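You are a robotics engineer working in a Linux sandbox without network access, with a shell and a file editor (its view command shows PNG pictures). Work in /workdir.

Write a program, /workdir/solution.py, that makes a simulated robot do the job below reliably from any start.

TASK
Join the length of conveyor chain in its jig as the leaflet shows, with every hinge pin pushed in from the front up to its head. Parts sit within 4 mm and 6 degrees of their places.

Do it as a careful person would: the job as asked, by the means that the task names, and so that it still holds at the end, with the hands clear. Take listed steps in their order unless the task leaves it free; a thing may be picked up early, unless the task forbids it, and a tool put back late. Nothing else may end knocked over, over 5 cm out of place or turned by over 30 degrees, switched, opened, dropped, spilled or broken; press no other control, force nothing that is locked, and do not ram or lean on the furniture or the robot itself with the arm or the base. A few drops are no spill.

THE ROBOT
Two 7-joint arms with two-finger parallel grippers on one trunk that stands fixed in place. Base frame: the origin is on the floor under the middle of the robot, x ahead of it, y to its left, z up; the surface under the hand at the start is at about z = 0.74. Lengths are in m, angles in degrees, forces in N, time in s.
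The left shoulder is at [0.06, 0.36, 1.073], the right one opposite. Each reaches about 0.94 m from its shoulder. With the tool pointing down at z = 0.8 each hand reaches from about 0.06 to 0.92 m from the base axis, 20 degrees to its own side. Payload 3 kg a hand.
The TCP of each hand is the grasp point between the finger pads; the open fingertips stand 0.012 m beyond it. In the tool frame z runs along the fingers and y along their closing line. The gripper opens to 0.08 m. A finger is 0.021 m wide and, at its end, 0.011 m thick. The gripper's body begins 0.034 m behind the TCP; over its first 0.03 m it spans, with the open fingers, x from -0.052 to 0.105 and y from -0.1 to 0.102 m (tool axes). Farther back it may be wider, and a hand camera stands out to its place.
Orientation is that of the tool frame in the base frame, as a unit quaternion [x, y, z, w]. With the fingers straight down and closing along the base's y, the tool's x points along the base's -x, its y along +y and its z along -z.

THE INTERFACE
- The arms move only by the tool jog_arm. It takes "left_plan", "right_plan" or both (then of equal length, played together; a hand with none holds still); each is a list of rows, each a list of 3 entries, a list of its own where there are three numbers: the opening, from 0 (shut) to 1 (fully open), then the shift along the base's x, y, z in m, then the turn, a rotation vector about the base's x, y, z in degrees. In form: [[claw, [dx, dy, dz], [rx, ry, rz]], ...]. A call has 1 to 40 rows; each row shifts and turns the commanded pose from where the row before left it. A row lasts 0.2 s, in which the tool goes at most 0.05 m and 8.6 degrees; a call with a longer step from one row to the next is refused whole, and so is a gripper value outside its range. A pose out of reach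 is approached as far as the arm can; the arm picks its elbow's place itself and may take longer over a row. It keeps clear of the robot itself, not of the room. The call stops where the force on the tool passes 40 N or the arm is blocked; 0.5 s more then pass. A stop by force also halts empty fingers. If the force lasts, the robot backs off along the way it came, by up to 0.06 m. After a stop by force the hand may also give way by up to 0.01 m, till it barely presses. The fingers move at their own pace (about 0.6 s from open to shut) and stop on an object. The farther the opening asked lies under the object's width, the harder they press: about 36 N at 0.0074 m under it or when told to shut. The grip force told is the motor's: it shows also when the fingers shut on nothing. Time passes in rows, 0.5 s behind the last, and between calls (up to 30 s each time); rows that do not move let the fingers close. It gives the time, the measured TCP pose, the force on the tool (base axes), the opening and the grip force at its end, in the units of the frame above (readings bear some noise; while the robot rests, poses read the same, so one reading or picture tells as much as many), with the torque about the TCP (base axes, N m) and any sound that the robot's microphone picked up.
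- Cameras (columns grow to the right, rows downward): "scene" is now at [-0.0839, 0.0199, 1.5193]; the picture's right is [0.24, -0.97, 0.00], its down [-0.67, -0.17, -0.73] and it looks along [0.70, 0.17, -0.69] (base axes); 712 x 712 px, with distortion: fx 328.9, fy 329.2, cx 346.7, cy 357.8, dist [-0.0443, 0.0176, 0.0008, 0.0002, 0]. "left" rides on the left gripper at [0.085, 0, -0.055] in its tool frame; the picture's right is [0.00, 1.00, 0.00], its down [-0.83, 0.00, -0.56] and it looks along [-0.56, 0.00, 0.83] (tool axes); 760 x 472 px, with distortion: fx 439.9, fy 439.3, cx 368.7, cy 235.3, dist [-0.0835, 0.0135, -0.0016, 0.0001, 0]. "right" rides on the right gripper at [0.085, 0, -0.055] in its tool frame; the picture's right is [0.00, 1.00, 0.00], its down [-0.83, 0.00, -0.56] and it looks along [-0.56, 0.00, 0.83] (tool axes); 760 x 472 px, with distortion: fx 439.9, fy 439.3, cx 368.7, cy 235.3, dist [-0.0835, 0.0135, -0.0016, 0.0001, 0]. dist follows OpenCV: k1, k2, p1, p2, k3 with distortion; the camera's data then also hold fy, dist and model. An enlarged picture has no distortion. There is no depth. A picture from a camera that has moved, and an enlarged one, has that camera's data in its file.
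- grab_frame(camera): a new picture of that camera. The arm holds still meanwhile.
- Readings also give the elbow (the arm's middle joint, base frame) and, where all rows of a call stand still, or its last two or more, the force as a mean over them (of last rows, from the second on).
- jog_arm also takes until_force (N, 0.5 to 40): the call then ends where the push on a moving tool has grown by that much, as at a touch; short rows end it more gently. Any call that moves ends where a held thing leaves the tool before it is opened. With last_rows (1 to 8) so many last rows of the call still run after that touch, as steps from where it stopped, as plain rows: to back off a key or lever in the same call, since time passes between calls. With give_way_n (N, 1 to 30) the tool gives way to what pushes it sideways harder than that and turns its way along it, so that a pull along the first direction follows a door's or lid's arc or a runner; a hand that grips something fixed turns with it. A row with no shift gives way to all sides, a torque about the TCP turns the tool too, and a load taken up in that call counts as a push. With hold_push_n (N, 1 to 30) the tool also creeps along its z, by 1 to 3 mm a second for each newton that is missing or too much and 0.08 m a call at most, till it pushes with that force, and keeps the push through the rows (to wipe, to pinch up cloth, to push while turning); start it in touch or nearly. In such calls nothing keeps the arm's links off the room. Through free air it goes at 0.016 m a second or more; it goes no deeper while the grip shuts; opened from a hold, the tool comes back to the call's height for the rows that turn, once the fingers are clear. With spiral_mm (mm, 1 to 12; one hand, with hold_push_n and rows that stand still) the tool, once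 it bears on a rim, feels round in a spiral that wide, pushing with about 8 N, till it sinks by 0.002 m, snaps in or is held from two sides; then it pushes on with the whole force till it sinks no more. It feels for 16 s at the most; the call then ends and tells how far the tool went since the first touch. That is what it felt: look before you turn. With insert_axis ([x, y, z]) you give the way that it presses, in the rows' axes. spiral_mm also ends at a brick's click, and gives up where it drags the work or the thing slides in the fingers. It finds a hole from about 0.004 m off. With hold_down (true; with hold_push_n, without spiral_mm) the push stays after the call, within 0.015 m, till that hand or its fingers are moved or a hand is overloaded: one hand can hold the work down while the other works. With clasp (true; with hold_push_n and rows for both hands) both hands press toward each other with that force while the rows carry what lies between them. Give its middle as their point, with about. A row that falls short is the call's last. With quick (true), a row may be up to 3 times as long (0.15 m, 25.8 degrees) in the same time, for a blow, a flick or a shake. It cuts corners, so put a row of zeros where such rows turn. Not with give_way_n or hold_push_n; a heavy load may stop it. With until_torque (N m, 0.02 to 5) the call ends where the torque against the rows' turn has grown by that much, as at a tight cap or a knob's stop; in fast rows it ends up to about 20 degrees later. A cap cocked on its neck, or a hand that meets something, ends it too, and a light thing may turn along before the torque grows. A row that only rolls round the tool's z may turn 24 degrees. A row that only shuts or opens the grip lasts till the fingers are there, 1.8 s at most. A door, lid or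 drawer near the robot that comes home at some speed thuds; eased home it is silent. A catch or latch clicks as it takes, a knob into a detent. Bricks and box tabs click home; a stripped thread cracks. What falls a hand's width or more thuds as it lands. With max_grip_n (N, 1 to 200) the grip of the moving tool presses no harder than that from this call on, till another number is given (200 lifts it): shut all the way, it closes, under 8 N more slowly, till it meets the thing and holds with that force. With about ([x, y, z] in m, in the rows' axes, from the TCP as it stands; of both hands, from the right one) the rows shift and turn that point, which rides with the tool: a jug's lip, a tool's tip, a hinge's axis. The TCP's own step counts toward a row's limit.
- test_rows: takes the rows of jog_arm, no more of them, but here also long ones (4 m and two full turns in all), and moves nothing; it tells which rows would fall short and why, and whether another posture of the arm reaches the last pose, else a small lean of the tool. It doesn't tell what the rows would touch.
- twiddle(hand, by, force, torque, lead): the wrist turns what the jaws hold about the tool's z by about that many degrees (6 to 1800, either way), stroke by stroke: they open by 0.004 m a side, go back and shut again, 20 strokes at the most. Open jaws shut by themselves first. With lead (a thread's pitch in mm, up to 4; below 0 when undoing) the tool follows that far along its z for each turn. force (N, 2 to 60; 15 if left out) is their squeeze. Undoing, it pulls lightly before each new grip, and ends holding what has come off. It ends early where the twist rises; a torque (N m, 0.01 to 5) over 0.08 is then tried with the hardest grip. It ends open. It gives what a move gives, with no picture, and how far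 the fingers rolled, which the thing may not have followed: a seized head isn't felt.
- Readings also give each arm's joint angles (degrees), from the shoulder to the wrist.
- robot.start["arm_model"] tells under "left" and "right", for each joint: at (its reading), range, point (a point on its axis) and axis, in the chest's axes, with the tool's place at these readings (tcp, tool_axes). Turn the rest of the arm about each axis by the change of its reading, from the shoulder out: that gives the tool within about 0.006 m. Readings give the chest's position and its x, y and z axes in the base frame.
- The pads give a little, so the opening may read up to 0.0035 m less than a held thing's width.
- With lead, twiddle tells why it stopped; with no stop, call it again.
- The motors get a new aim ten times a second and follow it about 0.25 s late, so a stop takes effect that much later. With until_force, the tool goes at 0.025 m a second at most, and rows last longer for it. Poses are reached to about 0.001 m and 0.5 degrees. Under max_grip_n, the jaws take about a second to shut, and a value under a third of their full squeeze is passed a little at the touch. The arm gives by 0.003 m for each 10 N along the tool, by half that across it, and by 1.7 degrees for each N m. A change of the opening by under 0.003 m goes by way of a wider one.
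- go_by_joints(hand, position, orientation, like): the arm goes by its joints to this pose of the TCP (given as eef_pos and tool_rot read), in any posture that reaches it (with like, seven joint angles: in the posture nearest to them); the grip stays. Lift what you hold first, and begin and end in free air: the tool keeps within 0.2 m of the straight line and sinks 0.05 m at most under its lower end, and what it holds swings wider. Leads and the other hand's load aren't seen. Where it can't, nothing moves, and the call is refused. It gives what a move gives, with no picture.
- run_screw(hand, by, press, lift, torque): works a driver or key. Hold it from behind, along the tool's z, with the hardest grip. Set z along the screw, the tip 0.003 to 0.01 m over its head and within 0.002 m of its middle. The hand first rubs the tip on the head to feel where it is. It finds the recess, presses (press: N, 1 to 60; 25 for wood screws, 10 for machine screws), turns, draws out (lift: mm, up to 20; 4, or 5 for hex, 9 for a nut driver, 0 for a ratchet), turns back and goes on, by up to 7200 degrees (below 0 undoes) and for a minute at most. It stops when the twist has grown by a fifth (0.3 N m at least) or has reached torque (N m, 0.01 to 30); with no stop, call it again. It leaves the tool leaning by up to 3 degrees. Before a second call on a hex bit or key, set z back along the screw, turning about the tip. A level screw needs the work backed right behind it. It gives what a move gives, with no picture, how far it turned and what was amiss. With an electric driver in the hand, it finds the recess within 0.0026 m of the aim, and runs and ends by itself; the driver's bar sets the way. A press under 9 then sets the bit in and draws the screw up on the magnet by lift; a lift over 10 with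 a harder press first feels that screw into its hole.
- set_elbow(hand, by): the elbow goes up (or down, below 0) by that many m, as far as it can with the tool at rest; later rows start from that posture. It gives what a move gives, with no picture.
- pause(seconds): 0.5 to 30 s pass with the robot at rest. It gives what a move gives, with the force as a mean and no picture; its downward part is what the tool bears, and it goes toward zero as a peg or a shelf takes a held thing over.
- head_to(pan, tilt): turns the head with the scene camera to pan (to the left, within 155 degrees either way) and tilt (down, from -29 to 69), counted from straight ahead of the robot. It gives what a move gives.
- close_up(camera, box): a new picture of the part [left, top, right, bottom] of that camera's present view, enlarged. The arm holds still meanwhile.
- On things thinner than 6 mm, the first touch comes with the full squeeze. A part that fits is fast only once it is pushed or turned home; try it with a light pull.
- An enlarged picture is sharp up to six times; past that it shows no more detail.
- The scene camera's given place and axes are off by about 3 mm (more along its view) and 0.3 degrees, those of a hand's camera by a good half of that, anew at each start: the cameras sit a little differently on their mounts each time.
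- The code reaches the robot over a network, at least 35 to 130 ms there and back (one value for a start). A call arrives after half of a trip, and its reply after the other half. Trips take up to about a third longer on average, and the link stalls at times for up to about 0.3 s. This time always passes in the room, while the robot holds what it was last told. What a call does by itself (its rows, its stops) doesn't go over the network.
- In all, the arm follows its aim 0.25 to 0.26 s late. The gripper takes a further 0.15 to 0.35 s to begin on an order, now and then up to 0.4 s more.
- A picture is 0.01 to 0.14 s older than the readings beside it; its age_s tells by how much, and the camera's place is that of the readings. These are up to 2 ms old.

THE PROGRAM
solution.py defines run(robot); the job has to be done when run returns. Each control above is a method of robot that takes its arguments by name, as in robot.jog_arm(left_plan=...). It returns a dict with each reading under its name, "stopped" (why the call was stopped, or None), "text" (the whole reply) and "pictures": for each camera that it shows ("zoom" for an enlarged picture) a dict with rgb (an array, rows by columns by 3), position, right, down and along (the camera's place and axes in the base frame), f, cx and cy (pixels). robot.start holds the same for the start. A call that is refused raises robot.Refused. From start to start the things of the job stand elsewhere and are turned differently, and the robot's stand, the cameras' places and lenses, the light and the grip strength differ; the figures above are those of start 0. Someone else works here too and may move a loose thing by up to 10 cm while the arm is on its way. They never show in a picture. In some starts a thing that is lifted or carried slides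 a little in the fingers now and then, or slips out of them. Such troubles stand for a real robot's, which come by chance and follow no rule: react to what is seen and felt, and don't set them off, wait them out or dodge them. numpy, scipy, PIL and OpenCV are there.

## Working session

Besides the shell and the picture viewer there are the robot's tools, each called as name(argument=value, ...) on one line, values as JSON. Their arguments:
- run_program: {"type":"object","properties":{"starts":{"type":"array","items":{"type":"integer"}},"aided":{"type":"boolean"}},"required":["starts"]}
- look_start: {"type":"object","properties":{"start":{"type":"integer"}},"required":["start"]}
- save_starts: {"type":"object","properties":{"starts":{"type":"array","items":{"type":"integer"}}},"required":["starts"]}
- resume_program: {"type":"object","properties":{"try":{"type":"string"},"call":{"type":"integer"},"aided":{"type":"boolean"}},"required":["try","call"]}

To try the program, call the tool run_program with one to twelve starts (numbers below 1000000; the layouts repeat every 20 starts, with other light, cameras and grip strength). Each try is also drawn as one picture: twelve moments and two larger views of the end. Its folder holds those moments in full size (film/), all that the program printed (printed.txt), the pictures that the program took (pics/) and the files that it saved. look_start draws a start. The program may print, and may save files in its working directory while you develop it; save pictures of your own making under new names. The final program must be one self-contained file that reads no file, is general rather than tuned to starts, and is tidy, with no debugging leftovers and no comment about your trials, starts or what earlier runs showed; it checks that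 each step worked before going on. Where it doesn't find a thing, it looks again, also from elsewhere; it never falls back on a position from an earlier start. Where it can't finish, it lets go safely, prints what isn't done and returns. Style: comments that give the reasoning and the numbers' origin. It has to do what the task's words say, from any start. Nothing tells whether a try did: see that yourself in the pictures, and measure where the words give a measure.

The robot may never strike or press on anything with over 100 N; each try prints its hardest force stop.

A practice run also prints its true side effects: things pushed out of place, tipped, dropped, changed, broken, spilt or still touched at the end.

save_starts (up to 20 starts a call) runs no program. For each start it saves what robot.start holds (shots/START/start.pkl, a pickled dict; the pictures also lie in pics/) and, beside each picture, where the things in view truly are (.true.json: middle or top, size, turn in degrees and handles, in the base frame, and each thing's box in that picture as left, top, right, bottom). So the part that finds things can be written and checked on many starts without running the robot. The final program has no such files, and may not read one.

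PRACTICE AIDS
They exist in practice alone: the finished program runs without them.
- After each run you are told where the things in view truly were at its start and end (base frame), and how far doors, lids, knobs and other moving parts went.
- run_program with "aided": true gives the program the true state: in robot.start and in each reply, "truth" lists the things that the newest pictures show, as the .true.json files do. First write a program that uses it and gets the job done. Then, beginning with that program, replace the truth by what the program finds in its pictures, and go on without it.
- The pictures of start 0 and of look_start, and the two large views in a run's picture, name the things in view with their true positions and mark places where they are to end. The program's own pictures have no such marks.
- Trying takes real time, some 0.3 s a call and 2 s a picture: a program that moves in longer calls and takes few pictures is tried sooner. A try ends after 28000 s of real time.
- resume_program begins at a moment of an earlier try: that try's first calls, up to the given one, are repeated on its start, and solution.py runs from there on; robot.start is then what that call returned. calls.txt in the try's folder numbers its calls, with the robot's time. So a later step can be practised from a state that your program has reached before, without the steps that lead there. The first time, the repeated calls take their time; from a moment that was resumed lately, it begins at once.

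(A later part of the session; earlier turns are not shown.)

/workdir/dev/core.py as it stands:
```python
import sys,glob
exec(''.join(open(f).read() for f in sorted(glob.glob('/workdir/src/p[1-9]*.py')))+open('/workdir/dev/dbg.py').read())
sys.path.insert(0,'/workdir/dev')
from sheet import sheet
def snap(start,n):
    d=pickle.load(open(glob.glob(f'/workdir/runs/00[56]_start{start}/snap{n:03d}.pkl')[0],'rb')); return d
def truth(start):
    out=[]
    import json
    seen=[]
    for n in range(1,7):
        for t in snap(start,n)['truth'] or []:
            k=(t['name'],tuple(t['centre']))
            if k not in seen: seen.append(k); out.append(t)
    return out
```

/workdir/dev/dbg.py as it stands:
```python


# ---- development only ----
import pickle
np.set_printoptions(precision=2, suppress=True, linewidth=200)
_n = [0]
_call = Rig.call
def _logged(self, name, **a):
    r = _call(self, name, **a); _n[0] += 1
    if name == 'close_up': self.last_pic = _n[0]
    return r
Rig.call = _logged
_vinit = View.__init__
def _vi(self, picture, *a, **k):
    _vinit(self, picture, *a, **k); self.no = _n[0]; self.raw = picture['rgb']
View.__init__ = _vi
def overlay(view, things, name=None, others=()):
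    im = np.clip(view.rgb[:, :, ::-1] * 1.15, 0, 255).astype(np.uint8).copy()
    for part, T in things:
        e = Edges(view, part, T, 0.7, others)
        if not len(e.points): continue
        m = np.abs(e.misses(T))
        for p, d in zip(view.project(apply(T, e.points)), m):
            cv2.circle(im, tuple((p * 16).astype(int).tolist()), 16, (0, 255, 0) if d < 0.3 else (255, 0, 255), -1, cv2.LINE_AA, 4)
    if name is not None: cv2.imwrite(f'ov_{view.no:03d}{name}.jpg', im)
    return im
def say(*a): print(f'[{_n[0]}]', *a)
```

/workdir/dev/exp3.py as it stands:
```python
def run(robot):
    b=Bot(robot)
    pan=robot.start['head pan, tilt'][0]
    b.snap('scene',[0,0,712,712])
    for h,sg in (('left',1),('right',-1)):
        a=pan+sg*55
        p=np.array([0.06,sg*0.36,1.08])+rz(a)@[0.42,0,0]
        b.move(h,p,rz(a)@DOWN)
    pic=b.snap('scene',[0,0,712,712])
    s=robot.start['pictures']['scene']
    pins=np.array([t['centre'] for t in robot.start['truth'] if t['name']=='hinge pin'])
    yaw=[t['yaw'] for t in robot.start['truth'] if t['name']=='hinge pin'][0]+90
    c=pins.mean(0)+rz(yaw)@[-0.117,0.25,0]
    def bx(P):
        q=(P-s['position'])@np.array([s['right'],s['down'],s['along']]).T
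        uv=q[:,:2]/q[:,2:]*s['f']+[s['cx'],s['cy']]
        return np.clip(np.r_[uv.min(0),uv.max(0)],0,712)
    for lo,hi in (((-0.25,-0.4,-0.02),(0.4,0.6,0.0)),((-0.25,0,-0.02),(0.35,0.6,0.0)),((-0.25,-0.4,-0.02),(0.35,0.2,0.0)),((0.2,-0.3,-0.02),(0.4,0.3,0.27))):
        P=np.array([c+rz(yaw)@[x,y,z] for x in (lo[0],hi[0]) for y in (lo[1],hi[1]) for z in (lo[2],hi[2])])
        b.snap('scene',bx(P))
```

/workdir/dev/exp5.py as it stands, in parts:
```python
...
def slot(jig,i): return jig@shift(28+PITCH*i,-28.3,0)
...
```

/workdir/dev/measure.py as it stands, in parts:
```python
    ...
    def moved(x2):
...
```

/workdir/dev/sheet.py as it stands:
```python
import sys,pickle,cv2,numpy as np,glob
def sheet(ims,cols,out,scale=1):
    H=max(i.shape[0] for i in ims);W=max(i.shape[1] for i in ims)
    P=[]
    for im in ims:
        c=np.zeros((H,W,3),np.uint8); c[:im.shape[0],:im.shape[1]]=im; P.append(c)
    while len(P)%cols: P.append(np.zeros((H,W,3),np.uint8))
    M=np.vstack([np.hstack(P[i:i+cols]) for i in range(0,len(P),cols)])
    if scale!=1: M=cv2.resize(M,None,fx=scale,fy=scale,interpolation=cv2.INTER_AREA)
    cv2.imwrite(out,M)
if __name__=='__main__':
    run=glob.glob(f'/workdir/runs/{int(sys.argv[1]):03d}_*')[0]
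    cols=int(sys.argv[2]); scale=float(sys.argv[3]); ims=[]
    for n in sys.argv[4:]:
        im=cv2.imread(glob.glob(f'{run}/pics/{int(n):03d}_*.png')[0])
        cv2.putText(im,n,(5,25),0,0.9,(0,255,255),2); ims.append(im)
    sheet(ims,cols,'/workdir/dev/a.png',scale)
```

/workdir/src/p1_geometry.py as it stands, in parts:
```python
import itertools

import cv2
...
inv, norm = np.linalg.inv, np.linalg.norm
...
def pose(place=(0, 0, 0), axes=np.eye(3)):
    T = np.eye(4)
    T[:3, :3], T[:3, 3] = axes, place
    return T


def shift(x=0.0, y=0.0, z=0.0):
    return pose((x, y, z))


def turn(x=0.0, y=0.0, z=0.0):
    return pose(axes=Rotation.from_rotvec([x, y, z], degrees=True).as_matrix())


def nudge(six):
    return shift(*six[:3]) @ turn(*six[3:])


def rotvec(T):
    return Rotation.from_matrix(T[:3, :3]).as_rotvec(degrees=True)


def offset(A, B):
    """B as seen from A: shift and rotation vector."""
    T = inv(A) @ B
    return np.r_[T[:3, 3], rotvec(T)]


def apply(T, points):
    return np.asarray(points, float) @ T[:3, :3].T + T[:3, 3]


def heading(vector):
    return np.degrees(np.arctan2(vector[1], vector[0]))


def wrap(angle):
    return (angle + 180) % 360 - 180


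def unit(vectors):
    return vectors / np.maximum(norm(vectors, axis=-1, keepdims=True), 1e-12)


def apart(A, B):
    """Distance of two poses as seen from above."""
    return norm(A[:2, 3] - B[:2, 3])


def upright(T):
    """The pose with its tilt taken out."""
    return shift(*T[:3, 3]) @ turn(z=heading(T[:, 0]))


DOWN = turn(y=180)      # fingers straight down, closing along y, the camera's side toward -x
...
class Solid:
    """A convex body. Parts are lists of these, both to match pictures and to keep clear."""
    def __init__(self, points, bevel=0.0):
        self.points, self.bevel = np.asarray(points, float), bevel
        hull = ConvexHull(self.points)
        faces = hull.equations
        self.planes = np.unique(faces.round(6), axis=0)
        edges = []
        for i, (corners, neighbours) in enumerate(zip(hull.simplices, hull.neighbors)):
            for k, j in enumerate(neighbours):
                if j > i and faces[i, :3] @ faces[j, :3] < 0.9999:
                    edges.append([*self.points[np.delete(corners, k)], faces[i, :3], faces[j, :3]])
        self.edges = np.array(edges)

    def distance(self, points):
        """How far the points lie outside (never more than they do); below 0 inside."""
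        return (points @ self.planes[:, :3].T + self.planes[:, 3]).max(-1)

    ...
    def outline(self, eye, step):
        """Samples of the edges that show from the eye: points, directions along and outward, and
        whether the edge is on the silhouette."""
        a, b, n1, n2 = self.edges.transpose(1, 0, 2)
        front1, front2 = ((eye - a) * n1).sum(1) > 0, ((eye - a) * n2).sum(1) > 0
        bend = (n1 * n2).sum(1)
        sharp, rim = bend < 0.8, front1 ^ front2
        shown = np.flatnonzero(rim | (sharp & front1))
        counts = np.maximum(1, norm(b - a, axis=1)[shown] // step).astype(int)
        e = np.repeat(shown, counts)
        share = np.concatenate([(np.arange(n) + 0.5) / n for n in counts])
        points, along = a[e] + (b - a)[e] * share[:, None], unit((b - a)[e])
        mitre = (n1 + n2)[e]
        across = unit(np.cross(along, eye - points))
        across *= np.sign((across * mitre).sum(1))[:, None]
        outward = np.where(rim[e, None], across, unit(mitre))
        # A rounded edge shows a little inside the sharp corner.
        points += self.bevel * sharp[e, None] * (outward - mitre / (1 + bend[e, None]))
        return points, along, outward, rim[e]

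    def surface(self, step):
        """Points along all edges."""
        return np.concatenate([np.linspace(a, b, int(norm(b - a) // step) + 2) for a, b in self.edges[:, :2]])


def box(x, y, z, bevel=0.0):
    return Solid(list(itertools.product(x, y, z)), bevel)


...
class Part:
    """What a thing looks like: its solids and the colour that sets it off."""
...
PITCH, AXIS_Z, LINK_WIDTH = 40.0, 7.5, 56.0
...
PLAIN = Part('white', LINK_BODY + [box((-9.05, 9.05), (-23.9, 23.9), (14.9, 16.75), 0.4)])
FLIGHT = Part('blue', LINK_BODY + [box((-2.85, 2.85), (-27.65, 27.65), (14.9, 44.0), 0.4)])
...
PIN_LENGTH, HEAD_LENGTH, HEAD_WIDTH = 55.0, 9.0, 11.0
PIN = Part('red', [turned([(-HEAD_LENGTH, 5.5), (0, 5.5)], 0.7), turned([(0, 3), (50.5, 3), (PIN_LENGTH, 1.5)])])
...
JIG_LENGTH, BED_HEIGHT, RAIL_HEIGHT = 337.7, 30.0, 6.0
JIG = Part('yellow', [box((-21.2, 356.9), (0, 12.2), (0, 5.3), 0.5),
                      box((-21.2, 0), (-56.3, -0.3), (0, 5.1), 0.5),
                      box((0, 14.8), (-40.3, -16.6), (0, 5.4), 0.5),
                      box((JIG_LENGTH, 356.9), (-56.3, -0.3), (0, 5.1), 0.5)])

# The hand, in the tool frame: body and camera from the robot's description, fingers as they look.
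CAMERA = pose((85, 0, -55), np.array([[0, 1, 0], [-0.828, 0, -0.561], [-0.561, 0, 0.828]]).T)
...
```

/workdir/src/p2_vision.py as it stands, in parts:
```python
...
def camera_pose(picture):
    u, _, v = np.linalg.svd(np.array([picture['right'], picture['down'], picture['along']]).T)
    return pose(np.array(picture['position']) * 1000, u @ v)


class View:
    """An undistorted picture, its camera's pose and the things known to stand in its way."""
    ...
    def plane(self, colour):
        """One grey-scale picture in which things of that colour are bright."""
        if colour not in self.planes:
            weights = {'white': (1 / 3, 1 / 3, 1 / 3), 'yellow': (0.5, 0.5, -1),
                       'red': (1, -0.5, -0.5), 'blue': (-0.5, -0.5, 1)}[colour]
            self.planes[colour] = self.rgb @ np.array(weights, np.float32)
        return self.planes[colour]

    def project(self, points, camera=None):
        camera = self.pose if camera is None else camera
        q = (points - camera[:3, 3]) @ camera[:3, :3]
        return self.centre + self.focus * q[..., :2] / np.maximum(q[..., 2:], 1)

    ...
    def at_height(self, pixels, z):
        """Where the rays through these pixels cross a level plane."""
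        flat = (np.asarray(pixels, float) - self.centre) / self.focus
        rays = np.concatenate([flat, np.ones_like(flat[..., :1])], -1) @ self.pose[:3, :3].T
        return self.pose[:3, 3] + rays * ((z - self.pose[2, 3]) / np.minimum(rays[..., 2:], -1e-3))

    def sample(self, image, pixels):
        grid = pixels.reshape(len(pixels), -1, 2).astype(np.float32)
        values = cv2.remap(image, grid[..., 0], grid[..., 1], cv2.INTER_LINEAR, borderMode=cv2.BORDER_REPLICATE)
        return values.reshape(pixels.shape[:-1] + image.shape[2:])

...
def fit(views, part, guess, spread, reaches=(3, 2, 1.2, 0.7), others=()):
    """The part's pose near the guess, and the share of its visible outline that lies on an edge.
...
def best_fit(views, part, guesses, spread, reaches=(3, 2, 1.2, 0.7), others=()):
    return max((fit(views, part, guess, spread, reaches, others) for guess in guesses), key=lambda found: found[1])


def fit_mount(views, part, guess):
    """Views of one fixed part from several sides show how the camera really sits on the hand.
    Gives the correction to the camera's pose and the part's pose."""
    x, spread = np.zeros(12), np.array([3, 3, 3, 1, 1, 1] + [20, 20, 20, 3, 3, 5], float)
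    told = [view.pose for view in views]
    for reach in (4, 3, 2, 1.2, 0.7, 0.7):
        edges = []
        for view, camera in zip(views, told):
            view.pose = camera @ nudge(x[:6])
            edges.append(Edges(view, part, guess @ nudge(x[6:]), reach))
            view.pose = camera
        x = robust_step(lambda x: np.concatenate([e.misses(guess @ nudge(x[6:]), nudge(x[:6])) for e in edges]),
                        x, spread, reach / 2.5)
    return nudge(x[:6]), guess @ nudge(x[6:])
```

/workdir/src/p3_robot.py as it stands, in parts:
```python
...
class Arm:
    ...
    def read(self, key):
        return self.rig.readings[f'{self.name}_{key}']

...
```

View /workdir/dev/a.png

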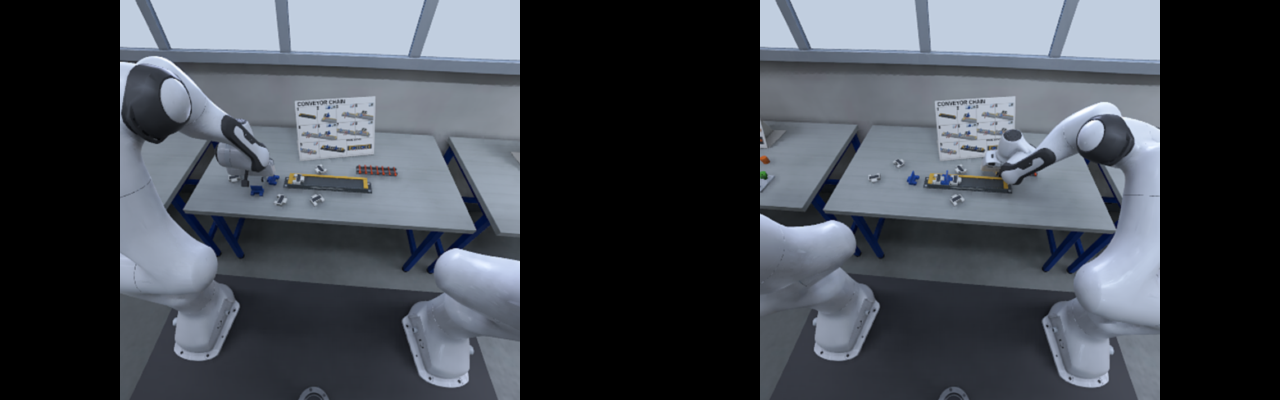

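```bash
cd /workdir && cat > src/p2b_find.py <<'E'


# ------------------------------------------------------------------------------------------------
# Finding things in a picture of any camera
# ------------------------------------------------------------------------------------------------

class Thing:
    def __init__(self, part, T, match=1.0):
        self.part, self.pose, self.match = part, T, match

    @property
    def middle(self):
        return apply(self.pose, (self.part.points.min(0) + self.part.points.max(0)) / 2)

    @property
    def body(self):
        return self.pose, self.part.solids


def blobs(mask, smallest=12):
    """The outlines of the mask's patches."""
    contours = cv2.findContours(mask.astype(np.uint8), cv2.RETR_CCOMP, cv2.CHAIN_APPROX_NONE)[0]
    return [c[:, 0] for c in contours if -cv2.contourArea(c, oriented=True) >= smallest]


def coloured(view, colour, share):
    """Where the colour makes up that share of the brightness; shade doesn't change this much."""
    return view.plane(colour) > share * view.rgb.max(2) + 4


def rectangle(view, outline, z):
    """The level rectangle at height z that looks like the outline: pose (x is the long side), length, width."""
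    (x, y), (length, width), angle = cv2.minAreaRect(view.at_height(outline, z)[:, :2].astype(np.float32))
    if width > length:
        length, width, angle = width, length, angle + 90
    return shift(x, y, z) @ turn(z=angle), length, width


def grain(view, point):
    """Millimetres per pixel there."""
    return norm(view.pose[:3, 3] - point) / view.focus


def distinct(things, gap):
    kept = []
    for thing in sorted(things, key=lambda t: -t.match):
        if all(norm(thing.middle - other.middle) > gap for other in kept):
            kept.append(thing)
    return kept


def find_jig(view, table):
    """The yellow rail and stops. One end is enough, since an arm may hide the other."""
    found = []
    for outline in blobs(coloured(view, 'yellow', 0.22), 40):
        T, length, width = rectangle(view, outline, table + BED_HEIGHT + RAIL_HEIGHT)
        if not (150 < length < 410 and 50 < width < 95 and 200 < norm(T[:2, 3]) < 1200):
            continue
        if T[:2, 1] @ T[:2, 3] < 0:         # the rail is on the side away from the robot
            T = T @ turn(z=180)
        guesses = [T @ shift(x, width / 2 - 12, -RAIL_HEIGHT) for x in (21 - length / 2, length / 2 - 357)]
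        found.append(Thing(JIG, *best_fit([view], JIG, guesses, (8, 8, 5, 0.1, 0.1, 3), (10, 6, 3))))
    found = distinct(found, 0)
    return found[0].pose if found and found[0].match > 0.4 else None


def refine(view, part, guesses, others=()):
    """The best fit for a thing that rests on something level, with a search as wide as the view is coarse."""
    blur = grain(view, guesses[0][:3, 3])
    spread = (6, 6, 3, 1 if part is PIN else 0.3, 0.01 if part is PIN else 0.3, 8)
    T, _ = best_fit([view], part, guesses, spread, (3 + 2 * blur, 2 + blur), others)
    return Thing(part, *fit([view], part, T, spread, (1.2 + blur, 0.6 + blur), others))


def find_plain(view, z, wanted):
    """Plain links that lie upright on the height z, by the dark pad inside their white rim."""
    grey = view.plane('white')
    size = int(30 / grain(view, view.at_height(view.size / 2, z))) | 1         # wider than the pad
    darkness = grey / (cv2.morphologyEx(grey, cv2.MORPH_CLOSE, np.ones((size, size), np.uint8)) + 1)
    pads = []
    for level in (0.45, 0.58, 0.7):
        for outline in blobs(darkness < level):
            T, length, width = rectangle(view, outline, z + 16)
            area = cv2.contourArea(view.at_height(outline, z + 16)[:, :2].astype(np.float32))
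            if 41 < length < 54 and 13 < width < 23 and area > 0.78 * length * width and wanted(T):
                pads.append(Thing(PLAIN, T @ shift(z=-16), area / length / width))
    return [refine(view, PLAIN, [pad.pose @ turn(z=90), pad.pose @ turn(z=-90)]) for pad in distinct(pads, 20)]


def silhouette(view, part, T, corner, shape):
    image = np.zeros(shape, np.uint8)
    for solid in part.solids:
        hull = cv2.convexHull(((view.project(apply(T, solid.points)) - corner) * 8).astype(np.int32))
        cv2.fillConvexPoly(image, hull, 1, shift=3)
    return image


def match_silhouette(view, part, outline, z, rests):
    """Tries each way of resting at every heading on the patch. Gives (overlap, pose), the best first."""
    margin = np.ptp(outline, axis=0).max() // 3
    corner = outline.min(0) - margin
    shape = tuple((outline.max(0) + margin - corner)[::-1])
    patch = cv2.fillPoly(np.zeros(shape, np.uint8), [outline - corner], 1)

    def middle(image):
        m = cv2.moments(image, True)
        return view.at_height(corner + np.array([m['m10'], m['m01']]) / max(m['m00'], 1), z + 12) * [1, 1, 0]

    goal, results = middle(patch), []
    for rest, angle in itertools.product(rests, range(0, 360, 10)):
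        T = shift(*goal[:2], z) @ turn(z=angle) @ rest
        T = shift(*goal - middle(silhouette(view, part, T, corner, shape))) @ T
        image = silhouette(view, part, T, corner, shape)
        results.append(((image & patch).sum() / (image | patch).sum(), T))
    return sorted(results, key=lambda result: -result[0])


def find_flights(view, z, wanted):
    """Flight links on the height z, by their blue silhouette."""
    found = []
    for outline in blobs(coloured(view, 'blue', 0.25), 60):
        T, length, width = rectangle(view, outline, z + 12)
        if 45 < length < 125 and 30 < width < 90 and wanted(T):
            results = match_silhouette(view, FLIGHT, outline, z, [np.eye(4)])
            if results[0][0] > 0.72:
                found.append(refine(view, FLIGHT, [T for _, T in results[:4]]))
    return found


def find_pins(view, z, wanted):
    """Pins whose axis lies level at about the height z."""
    found = []
    for outline in blobs(coloured(view, 'red', 0.3)):
        T, length, width = rectangle(view, outline, z)
        if 55 < length < 80 and 7 < width < 21 and wanted(T):
            # The enclosing rectangle leans on one side of the head, so take the patch's own axis.
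            points = view.at_height(outline, z)
            T = shift(*T[:3, 3]) @ turn(z=heading(np.linalg.svd(points - points.mean(0), full_matrices=False)[2][0]))
            found.append(refine(view, PIN, [T @ turn(z=a) @ shift(y=(HEAD_LENGTH - PIN_LENGTH) / 2) for a in (90, -90)]))
    return found


def find_leaflet(view, jig):
    """The leaflet's stand behind the jig, by the ruled lines between its panels."""
    across, up = np.linspace(-200, 200, 25), np.linspace(12, 260, 16)
    lines = [(x, 0, s) for x in across for s in LEAFLET_ROWS] + [(x, 0, s) for s in up for x in (-200, -100, 200)]
    lines += [(x, 0, s) for s in up if s > LEAFLET_ROWS[1] for x in (0, 100)]
    lines = apply(turn(x=-LEAFLET_LEAN), lines)
    grey = view.plane('white')
    ink = np.clip(cv2.morphologyEx(grey, cv2.MORPH_BLACKHAT, np.ones((5, 5), np.uint8)) - 3, 0, 12)
    best, score = jig @ shift(JIG_LENGTH / 2, 220, -BED_HEIGHT), 0
    for span, step, turns in ((180, 6, np.arange(-30, 31, 2.0)), (8, 2, np.arange(-2, 2.1, 0.5))):
        smooth = cv2.GaussianBlur(ink, (0, 0), 0.5 * step / grain(view, best[:3, 3]))
        places = apply(best, list(itertools.product(*[np.arange(-span, span + 1, step)] * 2, [0])))
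        tried = []
        for angle in turns:
            axes = (best @ turn(z=angle))[:3, :3]
            scores = view.sample(smooth, view.project(places[:, None] + lines @ axes.T)).mean(1)
            tried.append((scores.max(), pose(places[scores.argmax()], axes)))
        score, best = max(tried, key=lambda t: t[0])
    return best, score
E
python3 - <<'E'
s=open('/workdir/src/p1_geometry.py').read()
s=s.replace('''# The hand, in the tool frame''','''# Leaflet: an A3 sheet on a stand. Origin under the middle of its front edge, +y back.
LEAFLET_LEAN, LEAFLET_ROWS = 26.8, (10, 94, 178, 262)
LEAFLET = [Solid([(x, y, z) for x in (-212, 212) for y, z in ((0, 0), (134, 265), (193, 0))])]

# The hand, in the tool frame''')
open('/workdir/src/p1_geometry.py','w').write(s)
E
cat > dev/t_find.py <<'E'
exec(open('/workdir/dev/core.py').read())
import time
out={}
for s in [int(a) for a in sys.argv[1:]] or range(20,40):
    t0=time.time(); tr=truth(s)
    jig=find_jig(View(snap(s,2)['pic']),740)
    if jig is None: print(s,'no jig'); continue
    j2=find_jig(View(snap(s,3)['pic']),740)
    pins=np.array([t['centre'] for t in tr if 'pin' in t['name']])*1000
    line=f'{s} jig {jig[:3,3].round()} {heading(jig[:,0]):.1f} d{offset(jig,j2)[:3].round(1) if j2 is not None else None} rack {apply(inv(jig),pins.mean(0)).round()}'
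    if j2 is not None: jig=j2
    wanted=lambda T: apart(T,jig@shift(170))<700
    for ns in ((3,),(4,5)):
        L=[];P=[]
        for n in ns:
            v=View(snap(s,n)['pic']); L+=find_plain(v,740,wanted)+find_flights(v,740,wanted); P+=find_pins(v,763,wanted)
        th=distinct(L,30)+distinct(P,10); ok=[];miss=[];used=set()
        for t in tr:
            if 'leaf' in t['name']: continue
            c=np.array(t['centre'])*1000; m=min(th,key=lambda x:norm(x.middle-c)); d=norm(m.middle-c)
            if d<15: used.add(id(m)); ok.append((d,abs(wrap(heading(m.pose[:,0])-t['yaw'])),m.match))
            else: miss.append(t['name'][0])
        ok=np.array(ok)
        line+=f' | maxd {ok[:,0].max():.0f} yaw {ok[ok[:,1]<90,1].max():.0f} flips {(ok[:,1]>90).sum()} minq {ok[:,2].min():.2f} miss {"".join(miss)} false {[(x.part.colour,round(float(x.match),2)) for x in th if id(x) not in used]}'
    lf,sc=find_leaflet(View(snap(s,6)['pic']),jig); lf3,sc3=find_leaflet(View(snap(s,3)['pic']),jig)
    T=[t for t in tr if 'leaf' in t['name']]
    line+=f'\n     leaf {offset(jig,lf)[[0,1,5]].round()} {sc:.1f} {sc3:.1f} {offset(lf,lf3)[[0,1,5]].round()}'+(str(offset(lf,shift(*np.array(T[0]["centre"])*1000)@turn(z=T[0]["yaw"])@shift(y=-96.5))[[0,1,5]].round()) if T else '')
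    out[s]=(jig,lf,tr)
    print(line,round(time.time()-t0,1))
if len(out)>15: pickle.dump(out,open('/workdir/dev/layouts.pkl','wb'))
E
python3 dev/t_find.py
```

```text
20 jig [673. 316. 771.] -90.3 d[-0.2 -6.9  5.2] rack [416.  81.  -8.] | maxd 9 yaw 1 flips 1 minq 0.56 miss  false [('blue', 0.25)] | maxd 9 yaw 1 flips 1 minq 0.57 miss  false [('blue', 0.2)]
     leaf [133. 200.   1.] 4.6 4.7 [-10.  76.  -1.] 6.5
21 jig [655. 169. 774.] -89.8 d[ 0.6 -0.9  0. ] rack [420.  96. -11.] | maxd 9 yaw 1 flips 2 minq 0.53 miss  false [] | maxd 9 yaw 1 flips 0 minq 0.56 miss  false []
     leaf [215. 190.  14.] 4.5 5.0 [ 6. 69. -3.] 4.9
22 jig [611. 269. 774.] -90.1 d[ 0.4 -0.6 -0. ] rack [419.  92. -11.] | maxd 4 yaw 1 flips 0 minq 0.58 miss  false [] | maxd 4 yaw 1 flips 0 minq 0.59 miss  false []
     leaf [127. 236.   3.] 4.4 5.0 [-11.  65.  -1.] 5.2
23 jig [614. 170. 774.] -90.0 d[ 0.8 -1.5  0.4] rack [420.  88. -12.] | maxd 3 yaw 1 flips 2 minq 0.52 miss  false [] | maxd 2 yaw 1 flips 1 minq 0.54 miss  false []
     leaf [159. 238.  -4.] 4.1 4.7 [-9. 64. -0.] 6.7
24 jig [612. 116. 775.] -89.9 d[ 1.  -2.5  2.1] rack [416.  89. -12.] | maxd 7 yaw 1 flips 1 minq 0.53 miss  false [] | maxd 7 yaw 1 flips 1 minq 0.53 miss  false []
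     leaf [150. 208. -12.] 4.3 4.8 [-10.  69.  -0.][-4.  2.  0.] 8.0
25 jig [615. 219. 776.] -90.2 d[ 0.7 -1.3 -0.1] rack [419.  88. -13.] | maxd 6 yaw 1 flips 0 minq 0.60 miss p false [] | maxd 6 yaw 1 flips 1 minq 0.56 miss  false []
     leaf [152. 186.  -7.] 4.6 4.9 [-15.  67.  -0.] 7.1
26 jig [572. 114. 774.] -90.3 d[ 1.4 -4.5  3.5] rack [413.  82. -11.] | maxd 13 yaw 1 flips 2 minq 0.59 miss  false [] | maxd 13 yaw 1 flips 1 minq 0.53 miss  false []
     leaf [254. 226.  11.] 4.2 4.9 [11. 69. -2.][-7. -3.  0.] 5.2
27 jig [711. 259. 773.] -90.1 d[ 0.3 -1.3 -0.3] rack [409.  91. -10.] | maxd 11 yaw 1 flips 1 minq 0.55 miss p false [] | maxd 12 yaw 1 flips 0 minq 0.49 miss  false []
     leaf [261. 158.  -0.] 4.0 4.4 [ 1. 76.  1.] 5.2
28 jig [509. 216. 773.] -89.8 d[ 0.7 -0.6 -0.1] rack [416.  91. -10.] | maxd 7 yaw 1 flips 3 minq 0.51 miss  false [] | maxd 7 yaw 1 flips 0 minq 0.58 miss  false []
     leaf [219. 246.  -0.] 4.1 4.9 [-0. 54.  2.][-1. -3.  1.] 4.9
29 jig [558. 269. 773.] -89.5 d[ 0.4 -0.6  0. ] rack [420.  91. -10.] | maxd 8 yaw 1 flips 0 minq 0.55 miss  false [('white', 0.36)] | maxd 8 yaw 1 flips 0 minq 0.55 miss  false []
     leaf [309. 184.   6.] 4.1 4.4 [-0. 64. -1.][ 2.  3. -1.] 5.1
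30 jig [508. 120. 771.] -89.9 d[ 0.6 -0.3 -0.1] rack [420.  93.  -8.] | maxd 8 yaw 1 flips 2 minq 0.52 miss  false [] | maxd 8 yaw 1 flips 0 minq 0.60 miss  false []
     leaf [195. 212.  -2.] 4.0 4.6 [-0. 54.  1.][ 3. -2.  1.] 5.7
31 jig [660. 276. 769.] -89.8 d[ 0.9 -0.7 -1. ] rack [426.  90.  -6.] | maxd 13 yaw 2 flips 0 minq 0.59 miss  false [] | maxd 13 yaw 1 flips 0 minq 0.56 miss  false []
     leaf [173. 228.  -6.] 4.5 4.8 [-11.  49.  -1.] 6.2
32 jig [ 653. -345.  772.] -134.8 d[ 0.6 -0.6 -0.4] rack [419.  95.  -9.] | maxd 11 yaw 1 flips 1 minq 0.54 miss hh false [] | maxd 12 yaw 1 flips 1 minq 0.59 miss hh false []
     leaf [141. 166.   2.] 4.8 4.8 [-12.  66.  -1.] 8.1
33 jig [564. 213. 773.] -90.2 d[ 0.4 -0.4  0.1] rack [413.  89. -10.] | maxd 6 yaw 1 flips 0 minq 0.58 miss  false [] | maxd 6 yaw 1 flips 0 minq 0.59 miss  false []
     leaf [251. 218.   2.] 4.7 4.9 [-4. 62. -2.][-5. -5.  0.] 7.0
34 jig [561. 225. 775.] -89.9 d[ 0.7 -1.1  0.2] rack [424.  90. -12.] | maxd 9 yaw 1 flips 1 minq 0.54 miss  false [] | maxd 8 yaw 1 flips 1 minq 0.56 miss  false []
     leaf [259. 228.   1.] 4.3 5.0 [-1. 64.  0.][ 9. -0.  2.] 5.9
35 jig [668. 211. 775.] -90.1 d[ 0.7 -1.7  0.1] rack [411.  85. -12.] | maxd 12 yaw 1 flips 1 minq 0.55 miss  false [] | maxd 12 yaw 1 flips 0 minq 0.55 miss  false []
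     leaf [241. 226.   4.] 4.0 4.8 [ 5. 78. -1.] 6.1
36 jig [663. 221. 776.] -90.2 d[ 0.4 -1.9  0.8] rack [421.  90. -13.] | maxd 6 yaw 1 flips 1 minq 0.58 miss p false [] | maxd 5 yaw 1 flips 0 minq 0.62 miss  false []
     leaf [247. 234.   6.] 3.8 4.8 [ 4. 60.  1.] 5.6
37 jig [561. 169. 770.] -89.9 d[ 0.7 -0.5 -0.5] rack [419.  90.  -7.] | maxd 6 yaw 1 flips 0 minq 0.56 miss  false [] | maxd 7 yaw 0 flips 0 minq 0.58 miss  false []
     leaf [ 63. 192.   0.] 4.4 4.8 [-10.  54.  -0.][ 1. -8.  1.] 5.3
38 jig [551. 120. 775.] -89.7 d[ 0.5 -1.  -0.3] rack [420.  99. -12.] | maxd 13 yaw 1 flips 2 minq 0.55 miss  false [] | maxd 13 yaw 1 flips 0 minq 0.65 miss  false []
     leaf [240. 216. -12.] 4.6 5.1 [-9. 64. -0.][ 1. 11.  1.] 5.1
39 jig [674. 212. 770.] -90.1 d[ 0.4 -0.7 -0.4] rack [411.  79.  -7.] | maxd 11 yaw 1 flips 0 minq 0.57 miss  false [] | maxd 12 yaw 1 flips 1 minq 0.51 miss  false []
     leaf [257. 196.  -5.] 3.7 5.0 [-9. 80. -2.] 5.9
```

```bash
cd /workdir && python3 - <<'E'
s=open('src/p1_geometry.py').read()
s=s.replace('''        self.edges = np.array(edges)
''','''        self.edges = np.array(edges)
        self.skin = np.unique(np.concatenate([np.linspace(a, b, int(norm(b - a) // 8) + 2)
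                                              for a, b in self.edges[:, :2]]).round(1), axis=0)
''')
i=s.index('    def surface(self'); j=s.index('def box(')
s=s[:i].rstrip()+'\n\n\n'+s[j:]
s=s.replace('import itertools\n','import functools\nimport itertools\n')
i=s.index('# The hand, in the tool frame')
s=s[:i]+'''# The hand, in the tool frame. Camera and body are from the robot's description, the body with 2 mm to
# spare below and 4 mm at the sides; then comes the wrist. The fingers are as the camera shows them.
CAMERA = pose((85, 0, -55), np.array([[0, 1, 0], [-0.828, 0, -0.561], [-0.561, 0, 0.828]]).T)
HAND = [box((-56, 109), (-105, 105), (-64, -32)), box((-70, 120), (-105, 105), (-130, -64)),
        box((-75, 75), (-75, 75), (-300, -130))]
FINGERTIP = 12.0


@functools.lru_cache(maxsize=None)
def fingers(opening, margin=0.0):
    sections = [(FINGERTIP + margin, 9.5, 12.5), (-6, 10.5, 15.5), (-22, 11, 26), (-34, 11, 27)]
    return [Solid([(x, side * (opening / 2 + y), z) for z, half, thick in sections
                   for x in (-half - margin, half + margin) for y in (-margin, thick + margin)]) for side in (1, -1)]


def rubber_tips(opening):
    """The two edges of each black fingertip that the hand's camera sees clearly: the end and the outer side."""
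    tips = [box((9.0, 9.3), (side * opening / 2, side * (opening / 2 + 8.1)), (-6.3, 10.0)) for side in (1, -1)]
    for tip in tips:
        x, y, z = tip.edges[:, :2].mean(1).T
        tip.edges = tip.edges[((z > 9.9) & (x > 9.2)) | ((np.abs(y) > opening / 2 + 8) & (x < 9.1))]
    return Part('black', tips)


def gap(bodies, others):
    """About the least distance between two lists of (pose, solids); below 0 if they overlap."""
    least = np.inf
    for (A, first), (B, second) in itertools.product(bodies, others):
        for T, skins, solids in ((inv(B) @ A, first, second), (inv(A) @ B, second, first)):
            points = apply(T, np.concatenate([s.skin for s in skins]))
            least = min(least, *(s.distance(points).min() for s in solids))
    return least
'''
s=s.replace('''# Leaflet: an A3''','''JIG_BODY = [box((-22, 358), (-56.5, 12.5), (-BED_HEIGHT, 0)), box((-47, 383), (-58, 14), (-BED_HEIGHT, -21)), *JIG.solids]
LINK_PLACES = [shift(28 + PITCH * i, -28.3) for i in range(8)]
FORK_HOLE = shift(-PITCH / 2, -LINK_WIDTH / 2, AXIS_Z)      # a pin that is home, seen from the link

# Leaflet: an A3''')
s=s.replace("LEAFLET = [Solid([(x, y, z) for x in (-212, 212) for y, z in ((0, 0), (134, 265), (193, 0))])]",
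"# It is found to about 10 mm, so the body to keep clear of is that much larger.\nLEAFLET = [Solid([(x, y, z) for x in (-222, 222) for y, z in ((-12, 0), (134, 290), (205, 0))])]")
open('src/p1_geometry.py','w').write(s)
s=open('src/p2_vision.py').read()
s=s.replace("weights = {'white': (1 / 3, 1 / 3, 1 / 3), 'yellow'","weights = {'white': (1 / 3,) * 3, 'black': (-1 / 3,) * 3, 'yellow'")
s=s.replace("def fit_mount(views, part, guess):","def fit_mount(views, part, guess, others=()):").replace("guess @ nudge(x[6:]), reach))","guess @ nudge(x[6:]), reach, others))")
s=s.replace("share = np.concatenate","share = np.concatenate")
open('src/p2_vision.py','w').write(s)
s=open('src/p2b_find.py').read()
s=s.replace("lines += [(x, 0, s) for s in up if s > LEAFLET_ROWS[1] for x in (0, 100)]","lines += [(x, 0, s) for s in up for x in ((0, 100) if s > LEAFLET_ROWS[1] else (50, 50))]")
open('src/p2b_find.py','w').write(s)
E
cat > src/p3_robot.py <<'E'


# ------------------------------------------------------------------------------------------------
# The robot
# ------------------------------------------------------------------------------------------------

class Trouble(Exception):
    """A step didn't work; the table has to be looked at again."""


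class Rig:
    """The robot and its newest readings."""

    def __init__(self, robot):
        self.robot, self.readings = robot, dict(robot.start)
        self.lenses = robot.start['pictures']
        self.scene_camera = camera_pose(self.lenses['scene'])

    def call(self, name, **arguments):
        try:
            reply = getattr(self.robot, name)(**arguments)
        except self.robot.Refused as refusal:
            raise Trouble(f'{name} was refused: {refusal}') from None
        self.readings.update(reply)
        return reply

    def close_up(self, name, camera, points):
        """An undistorted picture that takes in these points (None: all that the camera sees)."""
        lens = self.lenses[name]
        size = np.array(lens['rgb'].shape[1::-1])
        low, high = np.zeros(2), size
        if points is not None:
            q = apply(inv(camera), points)
            flat = np.clip(q[:, :2] / np.maximum(q[:, 2:], 1), -1.2, 1.2)
            r2 = (flat ** 2).sum(1, keepdims=True)
            pixels = flat * (1 + lens['dist'][0] * r2 + lens['dist'][1] * r2 ** 2) * lens['f'] + [lens['cx'], lens['cy']]
            low = np.clip(pixels.min(0) - 8, 0, size - 60)
            high = np.clip(pixels.max(0) + 8, low + 60, size)
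        return self.call('close_up', camera=name, box=[int(v) for v in (*low, *high)])['pictures']['zoom']

    def look(self, points=None):
        return View(self.close_up('scene', self.scene_camera, points))


class Arm:
    # From the arm model: the wrist's middle lies 207 mm behind the TCP and 88 mm toward the shoulder,
    # and at most 718 mm from the shoulder. The last joint ends at -209 and 119; the elbow's swing takes up to 14.
    WRIST_BACK, WRIST_IN, STRETCH, ROLLS = 207, 88, 718, (-195, 105)

    def __init__(self, rig, name):
        self.rig, self.name = rig, name
        self.shoulder = (np.array(rig.readings['chest position']) + rig.readings['arm_model'][name]['point'][0]) * 1000
        self.side = 1 if name == 'left' else -1     # the two arms count their joints in opposite senses
        self.camera_error = np.eye(4)               # these three are set by Job.calibrate
        self.finger_error = np.eye(4)
        self.jig = None
        self.aim = self.pose                        # rows count from the commanded pose, not from the measured one
        self.opening = 80.0
        self.parked = False

    def read(self, key):
        return self.rig.readings[f'{self.name}_{key}']

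    @property
    def pose(self):
        axes = Rotation.from_quat(self.read('tool_rot')).as_matrix()
        return pose(np.array(self.read('eef_pos')) * 1000, axes) @ self.finger_error

    @property
    def width(self):
        return self.read('width') * 1000

    def look(self, points=None):
        picture = self.rig.close_up(self.name, self.pose @ CAMERA, points)
        return View(picture, self.camera_error, [(self.pose, fingers(round(self.width), 1.5))])

    def roll(self, T):
        """About what the last joint reads at that pose: the hand's heading less the arm's."""
        angle = self.side * (heading(T[:, 1]) - 90 - heading(T[:3, 3] - self.shoulder))
        return (angle + 225) % 360 - 225

    def spare_reach(self, T):
        """By how many mm the arm could reach farther; below 0 if it can't take the pose."""
        flange = T[:3, 3] - self.WRIST_BACK * T[:3, 2] - self.shoulder
        wrist = flange - self.WRIST_IN * unit(flange - (flange @ T[:3, 2]) * T[:3, 2])
        return self.STRETCH - norm(wrist) if self.ROLLS[0] < self.roll(T) < self.ROLLS[1] else -1

    def path(self, start, goal, step):
        """Poses on the straight way, turning the way round that the last joint allows."""
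        way = goal[:3, 3] - start[:3, 3]
        spin = wrap(heading(goal[:, 1]) - heading(start[:, 1]))
        if abs(spin) > 20:
            swing = wrap(heading(goal[:3, 3] - self.shoulder) - heading(start[:3, 3] - self.shoulder))
            spin += 360 * round((self.side * (self.roll(goal) - self.roll(start)) + swing - spin) / 360)
        tilt = rotvec(turn(z=-spin) @ goal @ inv(start))
        count = int(max(norm(way) / step, (abs(spin) + norm(tilt)) / 8)) + 1        # a row turns 8.6 at most
        return [pose(start[:3, 3] + s * way, (turn(z=s * spin) @ turn(*s * tilt) @ start)[:3, :3])
                for s in np.arange(1, count + 1) / count]

    def jog(self, poses, **options):
        """Runs through the poses, one row each. Gives why it stopped short, or None."""
        self.parked = False
        for first in range(0, len(poses), 40):
            told = [T @ inv(self.finger_error) for T in [self.aim] + poses[first:first + 40]]
            rows = [[self.opening / 80, ((B[:3, 3] - A[:3, 3]) / 1000).tolist(), rotvec(B @ inv(A)).tolist()]
                    for A, B in zip(told, told[1:])]
            reply = self.rig.call('jog_arm', **{f'{self.name}_plan': rows}, **options)
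            self.aim = told[-1] @ self.finger_error
            if reply['stopped'] or 'out of reach' in reply['text']:
                self.aim = self.pose
                return reply['stopped'] or 'out of reach'
        return None

    def move(self, *goals, step=35.0):
        """A move through free air. A row of rest at each corner keeps the arm from cutting it."""
        poses = [self.aim]
        for goal in goals:
            if np.abs(offset(poses[-1], goal)).max() > 0.05:
                poses += self.path(poses[-1], goal, step) + [goal]
        stopped = self.jog(poses[1:-1]) if len(poses) > 1 else None
        if stopped:
            raise Trouble(f'the {self.name} arm stopped: {stopped}')

    def creep(self, goal, force, step):
        """Goes toward the goal until the push has grown by `force` N. True if it touched."""
        poses = self.path(self.aim, goal, step)
        line = [self.aim] + self.path(self.aim, goal, 0.1)
        stopped = self.jog(poses, until_force=force)
        if stopped and 'as much as was asked' not in stopped:
            raise Trouble(f'the {self.name} arm stopped: {stopped}')
        if stopped:         # the commanded pose stays on the line, as far along as the tool got
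            here = self.pose[:3, 3]
            self.aim = min(line, key=lambda T: norm(T[:3, 3] - here))
        return bool(stopped)

    def feel(self, way, force, step):
        return self.creep(shift(*way) @ self.aim, force, step)

    def settle(self, goal, within, step=5.0, axes=np.eye(3)):
        """Friction in the joints leaves the tool up to 1 mm and 0.5 degrees off, so correct until it reads
        close enough along the given axes. True if it touched something on the way."""
        for _ in range(5):
            if self.creep(goal, 6, step):
                return True
            error, twist = axes.T @ axes @ (goal[:3, 3] - self.pose[:3, 3]), rotvec(goal @ inv(self.pose))
            if norm(error) < within and norm(twist) < 0.6:
                break
            self.aim = pose(self.aim[:3, 3] - 0.6 * error, (turn(*-0.6 * twist * (norm(twist) >= 0.6)) @ self.aim)[:3, :3])
        return False

    def grip(self, opening):
        self.opening = opening
        self.jog([self.aim])
        return self.width
E
cat > src/p4_job.py <<'E'


# ------------------------------------------------------------------------------------------------
# The job
# ------------------------------------------------------------------------------------------------

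# The leaflet: the links from left to right, and its steps 2 to 9. Pin i joins links i - 1 and i.
CHAIN = [PLAIN, FLIGHT, PLAIN, PLAIN, PLAIN, FLIGHT, PLAIN, PLAIN]
STEPS = [('link', 0), ('link', 1), ('pin', 1), ('link', 2), ('link', 3), ('pin', 2), ('pin', 3),
         ('link', 4), ('link', 5), ('pin', 4), ('pin', 5), ('link', 6), ('link', 7), ('pin', 6), ('pin', 7)]

TABLE = 740.0       # from the task; the jig gives the exact height
CRUISE = 105.0      # of the TCP over the table: a carried link then clears the flights in the jig by 10 mm
PINCH = 8.0         # things are held this far beyond the TCP, so that the hand's body clears the flights


class Grip:
    """A way to hold a part: the tool's pose seen from the part, the opening before, the width held."""

    def __init__(self, point, spin, lean, opening, width, cost):
        self.tool = shift(*point) @ turn(z=spin) @ DOWN @ turn(y=lean) @ shift(z=-PINCH)
        self.opening, self.width, self.cost = opening, width, cost


def link_grips(part):
    """Only the upright grip across the link's upper half leaves room for the rail (cost 0). The others are
    for a link that is far off or hemmed in, which is first put down somewhere handier."""
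    grips = []
    for spin, lean in itertools.product((0, 180), (0, 12, 22, 32)):
        grips.append(Grip((0, 0, 12.5), spin, lean, 68, LINK_WIDTH, lean and 10 + lean / 10))
        if part is FLIGHT:
            grips.append(Grip((0, 0, 32), spin + 90, lean, 24, 6, 12 + lean / 10))
        elif lean < 20:     # one finger on the tongue's tip, one in the fork
            grips.append(Grip((7.7, 0, 7.5 + lean / 6), spin + 90, lean, 52, 39.4, 12 + lean / 10))
    return grips


# The head is pinched at the pads' front edge with the shaft toward the camera, which so sees pin and hole.
PIN_GRIP = Grip((0, -10.5, 0), -90, 0, 20, HEAD_WIDTH, 0)


def corners(x, y, z=(0,)):
    return list(itertools.product(x, y, z))


class Job:
    def __init__(self, robot):
        self.rig = Rig(robot)
        self.arms = [Arm(self.rig, 'left'), Arm(self.rig, 'right')]
        self.table, self.jig, self.leaflet, self.rack = TABLE, None, None, None
        self.loose = []         # things that lie about
        self.seen = []          # every place where something has lain: the table surely reaches there
        self.chain = []         # poses of the links in the jig, seen from the jig
        self.pins = 0           # how many are home
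        self.carried = None     # (arm, thing as it lay, its pose seen from the tool)

    # ---- looking ----

    def survey(self):
        """Takes stock with the scene camera, the arms out of its way."""
        for arm in self.arms:
            self.park(arm)
        if self.jig is None:
            self.locate_jig()
        self.loose = []
        for x in ((-420, 220), (120, 720)):     # in two halves, for about 1 mm a pixel
            self.note(self.rig.look(apply(self.jig, corners(x, (-330, 330), (-BED_HEIGHT,)))))
        pins = [apply(inv(self.jig), t.middle) for t in self.loose if t.part is PIN]
        if self.rack is None and len(pins) > 2:
            (left, _, _), (right, _, _), y = np.min(pins, 0), np.max(pins, 0), np.median(pins, 0)[1]
            self.rack = [box((left - 20, max(right, left + 180) + 20), (y - 16, y + 36), (-BED_HEIGHT, -3))]

    def locate_jig(self):
        pan, tilt = self.rig.readings['head pan, tilt']
        for turned_by in (0, 25, -25):
            if turned_by:
                self.rig.call('head_to', pan=pan + turned_by, tilt=tilt)
            view = self.rig.look()
            self.rig.scene_camera = view.pose
            jig = find_jig(view, self.table)
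            if jig is not None:
                jig = find_jig(self.rig.look(apply(jig, corners((-80, 420), (-120, 80)))), self.table)
            if jig is not None:
                self.jig = upright(jig)
                view = self.rig.look(apply(self.jig, corners((-220, 560), (100, 480), (-BED_HEIGHT, 260))))
                self.leaflet = find_leaflet(view, self.jig)
                return
        raise Trouble('the jig is not in sight')

    def in_chain(self, thing):
        """Whether it is one of the parts that are done."""
        x, y, z = apply(inv(self.jig), thing.middle)
        if thing.part is PIN:
            return False
        return any(norm([x, y] - place[:2, 3]) < 22 and thing.part is part
                   for place, part in zip(LINK_PLACES, CHAIN[:len(self.chain)]))

    def note(self, view):
        """Enters the links and pins that the view shows, in place of what was known there. Gives them."""
        def wanted(T):
            return apart(T, self.jig @ shift(JIG_LENGTH / 2)) < 650

        found = []
        for z in (self.table, self.table + BED_HEIGHT):
            def supported(T):       # things lie on the bed where there is the bed, else on the table
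                x, y, _ = apply(inv(self.jig), T[:3, 3])
                return wanted(T) and (z > self.table) == (-20 < x < 357 and -60 < y < 14)
            found += find_plain(view, z, supported) + find_flights(view, z, supported)
        found = distinct([t for t in found if t.match > 0.42 and not self.in_chain(t)], 30)
        found += distinct([t for t in find_pins(view, self.table + 23, wanted) if t.match > 0.5], 8)
        self.loose = found + [old for old in self.loose if not any(
            new.part is old.part and norm((new.middle - old.middle)[:2]) < (15 if old.part is PIN else 40) for new in found)]
        self.seen += [t.middle[:2] for t in found]
        return found

    def search(self, part):
        """Looks over the table with the hands' cameras, for a thing that the scene camera doesn't show."""
        for x, y in itertools.product((420, 170, -100, -330), (-100, 110)):
            camera = self.jig @ shift(x, y, 330)
            T = camera @ turn(z=90) @ DOWN @ turn(y=34) @ shift(*-CAMERA[:3, 3])
            arm = max(self.arms, key=lambda arm: arm.spare_reach(T))
            if arm.spare_reach(T) > 10 and gap([(T, HAND)], [(self.leaflet, LEAFLET)]) > 10:
                self.travel(arm, T)
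                if any(t.part is part for t in self.note(arm.look())):
                    return

    def calibrate(self, arm):
        """Looks at the nearer end of the jig from four sides. That gives the jig in this arm's own readings,
        how its camera really sits, and where its fingers are; each is 1 to 2 mm off what is told."""
        spot = max((self.jig @ shift(x, -25) @ turn(z=90) for x in (0, JIG_LENGTH)),
                   key=lambda T: -apart(T, shift(*arm.shoulder)))
        views, tools = [], []
        arm.opening = 80.0
        for spin, lean in ((0, 28), (90, 0), (-90, 0), (-180, 0)):
            T = spot @ turn(z=spin * arm.side) @ DOWN @ turn(y=lean) @ pose(axes=CAMERA[:3, :3]) @ shift(z=-170) @ inv(CAMERA)
            if arm.spare_reach(T) > 10:
                self.travel(arm, T)
                views.append(arm.look())
                tools.append(arm.pose)
        if len(views) < 2:
            raise Trouble(f'the {arm.name} arm cannot look at the jig')
        chain = self.chain_bodies(self.jig)
        jig, _ = fit(views[:1], JIG, self.jig, (10, 10, 5, 0.3, 0.3, 1), (14, 8, 4, 2), chain)
        camera_error, jig = fit_mount(views, JIG, jig, chain)
        for view in views:
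            view.pose = view.pose @ camera_error
        if fit(views, JIG, jig, (1, 1, 1, 0.1, 0.1, 0.1), (0.7,), chain)[1] < 0.6:
            raise Trouble(f'the {arm.name} camera does not show the jig where it should be')
        for view, tool in zip(views, tools):
            view.pose, view.blockers = inv(tool) @ view.pose, []
        tips, match = fit(views, rubber_tips(arm.width), np.eye(4), (2, 2, 2, 0.01, 0.01, 0.01))
        arm.camera_error, arm.jig = camera_error, upright(jig)
        if match > 0.5:
            arm.finger_error = shift(*tips[:3, 3])
            arm.aim = arm.aim @ arm.finger_error
        self.table = jig[2, 3] - BED_HEIGHT

    # ---- getting about ----

    def chain_bodies(self, jig):
        return [(jig @ T, part.solids) for T, part in zip(self.chain, CHAIN)]

    def obstacles(self, arm, but=None):
        jig = self.jig if arm.jig is None else arm.jig
        bodies = [(jig, JIG_BODY), (self.leaflet, LEAFLET)] + self.chain_bodies(jig)
        return bodies + [t.body for t in self.loose if t is not but] + ([(jig, self.rack)] if self.rack else [])

    def room(self, T, opening, bodies):
        """How far the hand at that pose stays from the bodies and from the table."""
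        solids = HAND + fingers(opening)
        near = [(P, parts) for P, parts in bodies if apart(P, T) < 250 + norm(parts[0].points, axis=1).max()]
        lowest = min(apply(T, s.points)[:, 2].min() for s in solids)
        return min(lowest - self.table, gap([(T, solids)], near))

    def travel(self, arm, *goals):
        """Up, across and down to the first goal, then on to the others. The other arm makes way first."""
        for other in self.arms:
            if other is not arm:
                self.park(other)
        arm.move(*self.route(arm, goals[0]), *goals)

    def route(self, arm, goal):
        def above(T):
            return shift(z=max(0, self.table + CRUISE - T[2, 3])) @ T

        def clear_of_leaflet(T):
            # The hand turns only where it sweeps (150 mm round the TCP) in front of the leaning sheet.
            if self.leaflet is None:
                return T
            _, y, z = apply(inv(self.leaflet), T[:3, 3])
            limit = min(z + 30, 265) * np.tan(np.radians(LEAFLET_LEAN)) - 175
            return shift(*self.leaflet[:3, 1] * min(0, limit - y)) @ T

        start, end = above(arm.aim), above(goal)
        if apart(start, end) < 25 and norm(offset(start, end)[3:]) < 15:
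            return [] if apart(arm.aim, goal) < 3 else [start, end]
        height = max(start[2, 3], end[2, 3]) if arm.parked or end[2, 3] > self.table + 250 else None
        if height:          # the way to and from the side leads high over the next tables
            start, end = (shift(z=height - T[2, 3]) @ T for T in (start, end))
        return [start, clear_of_leaflet(start), clear_of_leaflet(end), end]

    def park(self, arm):
        """Out to the side and up, clear of the table, the scene camera and the other arm."""
        if not arm.parked:
            angle = self.rig.robot.start['head pan, tilt'][0] + 55 * arm.side
            T = shift(*arm.shoulder) @ turn(z=angle) @ shift(420, 0, 7) @ DOWN
            arm.move(*self.route(arm, T), T, step=45)
            arm.parked = True

    # ---- picking up and putting down ----

    def can_hold(self, arm, thing, grip, T=None):
        """Whether the arm can take or leave the thing at T (where it lies, if left out) with that grip."""
        T = thing.pose if T is None else T
        tool = T @ grip.tool
        if arm.spare_reach(tool) < 6:
            return False
        others = self.obstacles(arm, thing)
        if thing.part is PIN:       # the heads stand out over the rack
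            others = [body for body in others if body[1] is not self.rack]
        return self.room(tool, grip.opening, others) > 1.0 and self.room(tool, grip.opening, [(T, thing.part.solids)]) > 0.5

    def inspect(self, arm, thing, grip):
        """Looks at the thing from over its grip. Gives it as it lies now; it may have been moved."""
        for _ in range(3):
            arm.opening = grip.opening
            tool = thing.pose @ grip.tool
            self.travel(arm, shift(z=55 if thing.part is PIN else self.table + CRUISE - tool[2, 3]) @ tool)
            view = arm.look(apply(shift(*thing.middle), corners((-75, 75), (-75, 75))))
            self.loose = [t for t in self.loose if t is not thing]
            found = [t for t in self.note(view) if t.part is thing.part and t.match > 0.6]
            if not found:
                break
            old, thing = thing, min(found, key=lambda t: norm(t.middle - thing.middle))
            if norm(thing.middle - old.middle) < 20:
                return thing
        raise Trouble('a part is no longer where it was')

    def pick(self, arm, thing, grip):
        tool = thing.pose @ grip.tool
        arm.opening = grip.opening
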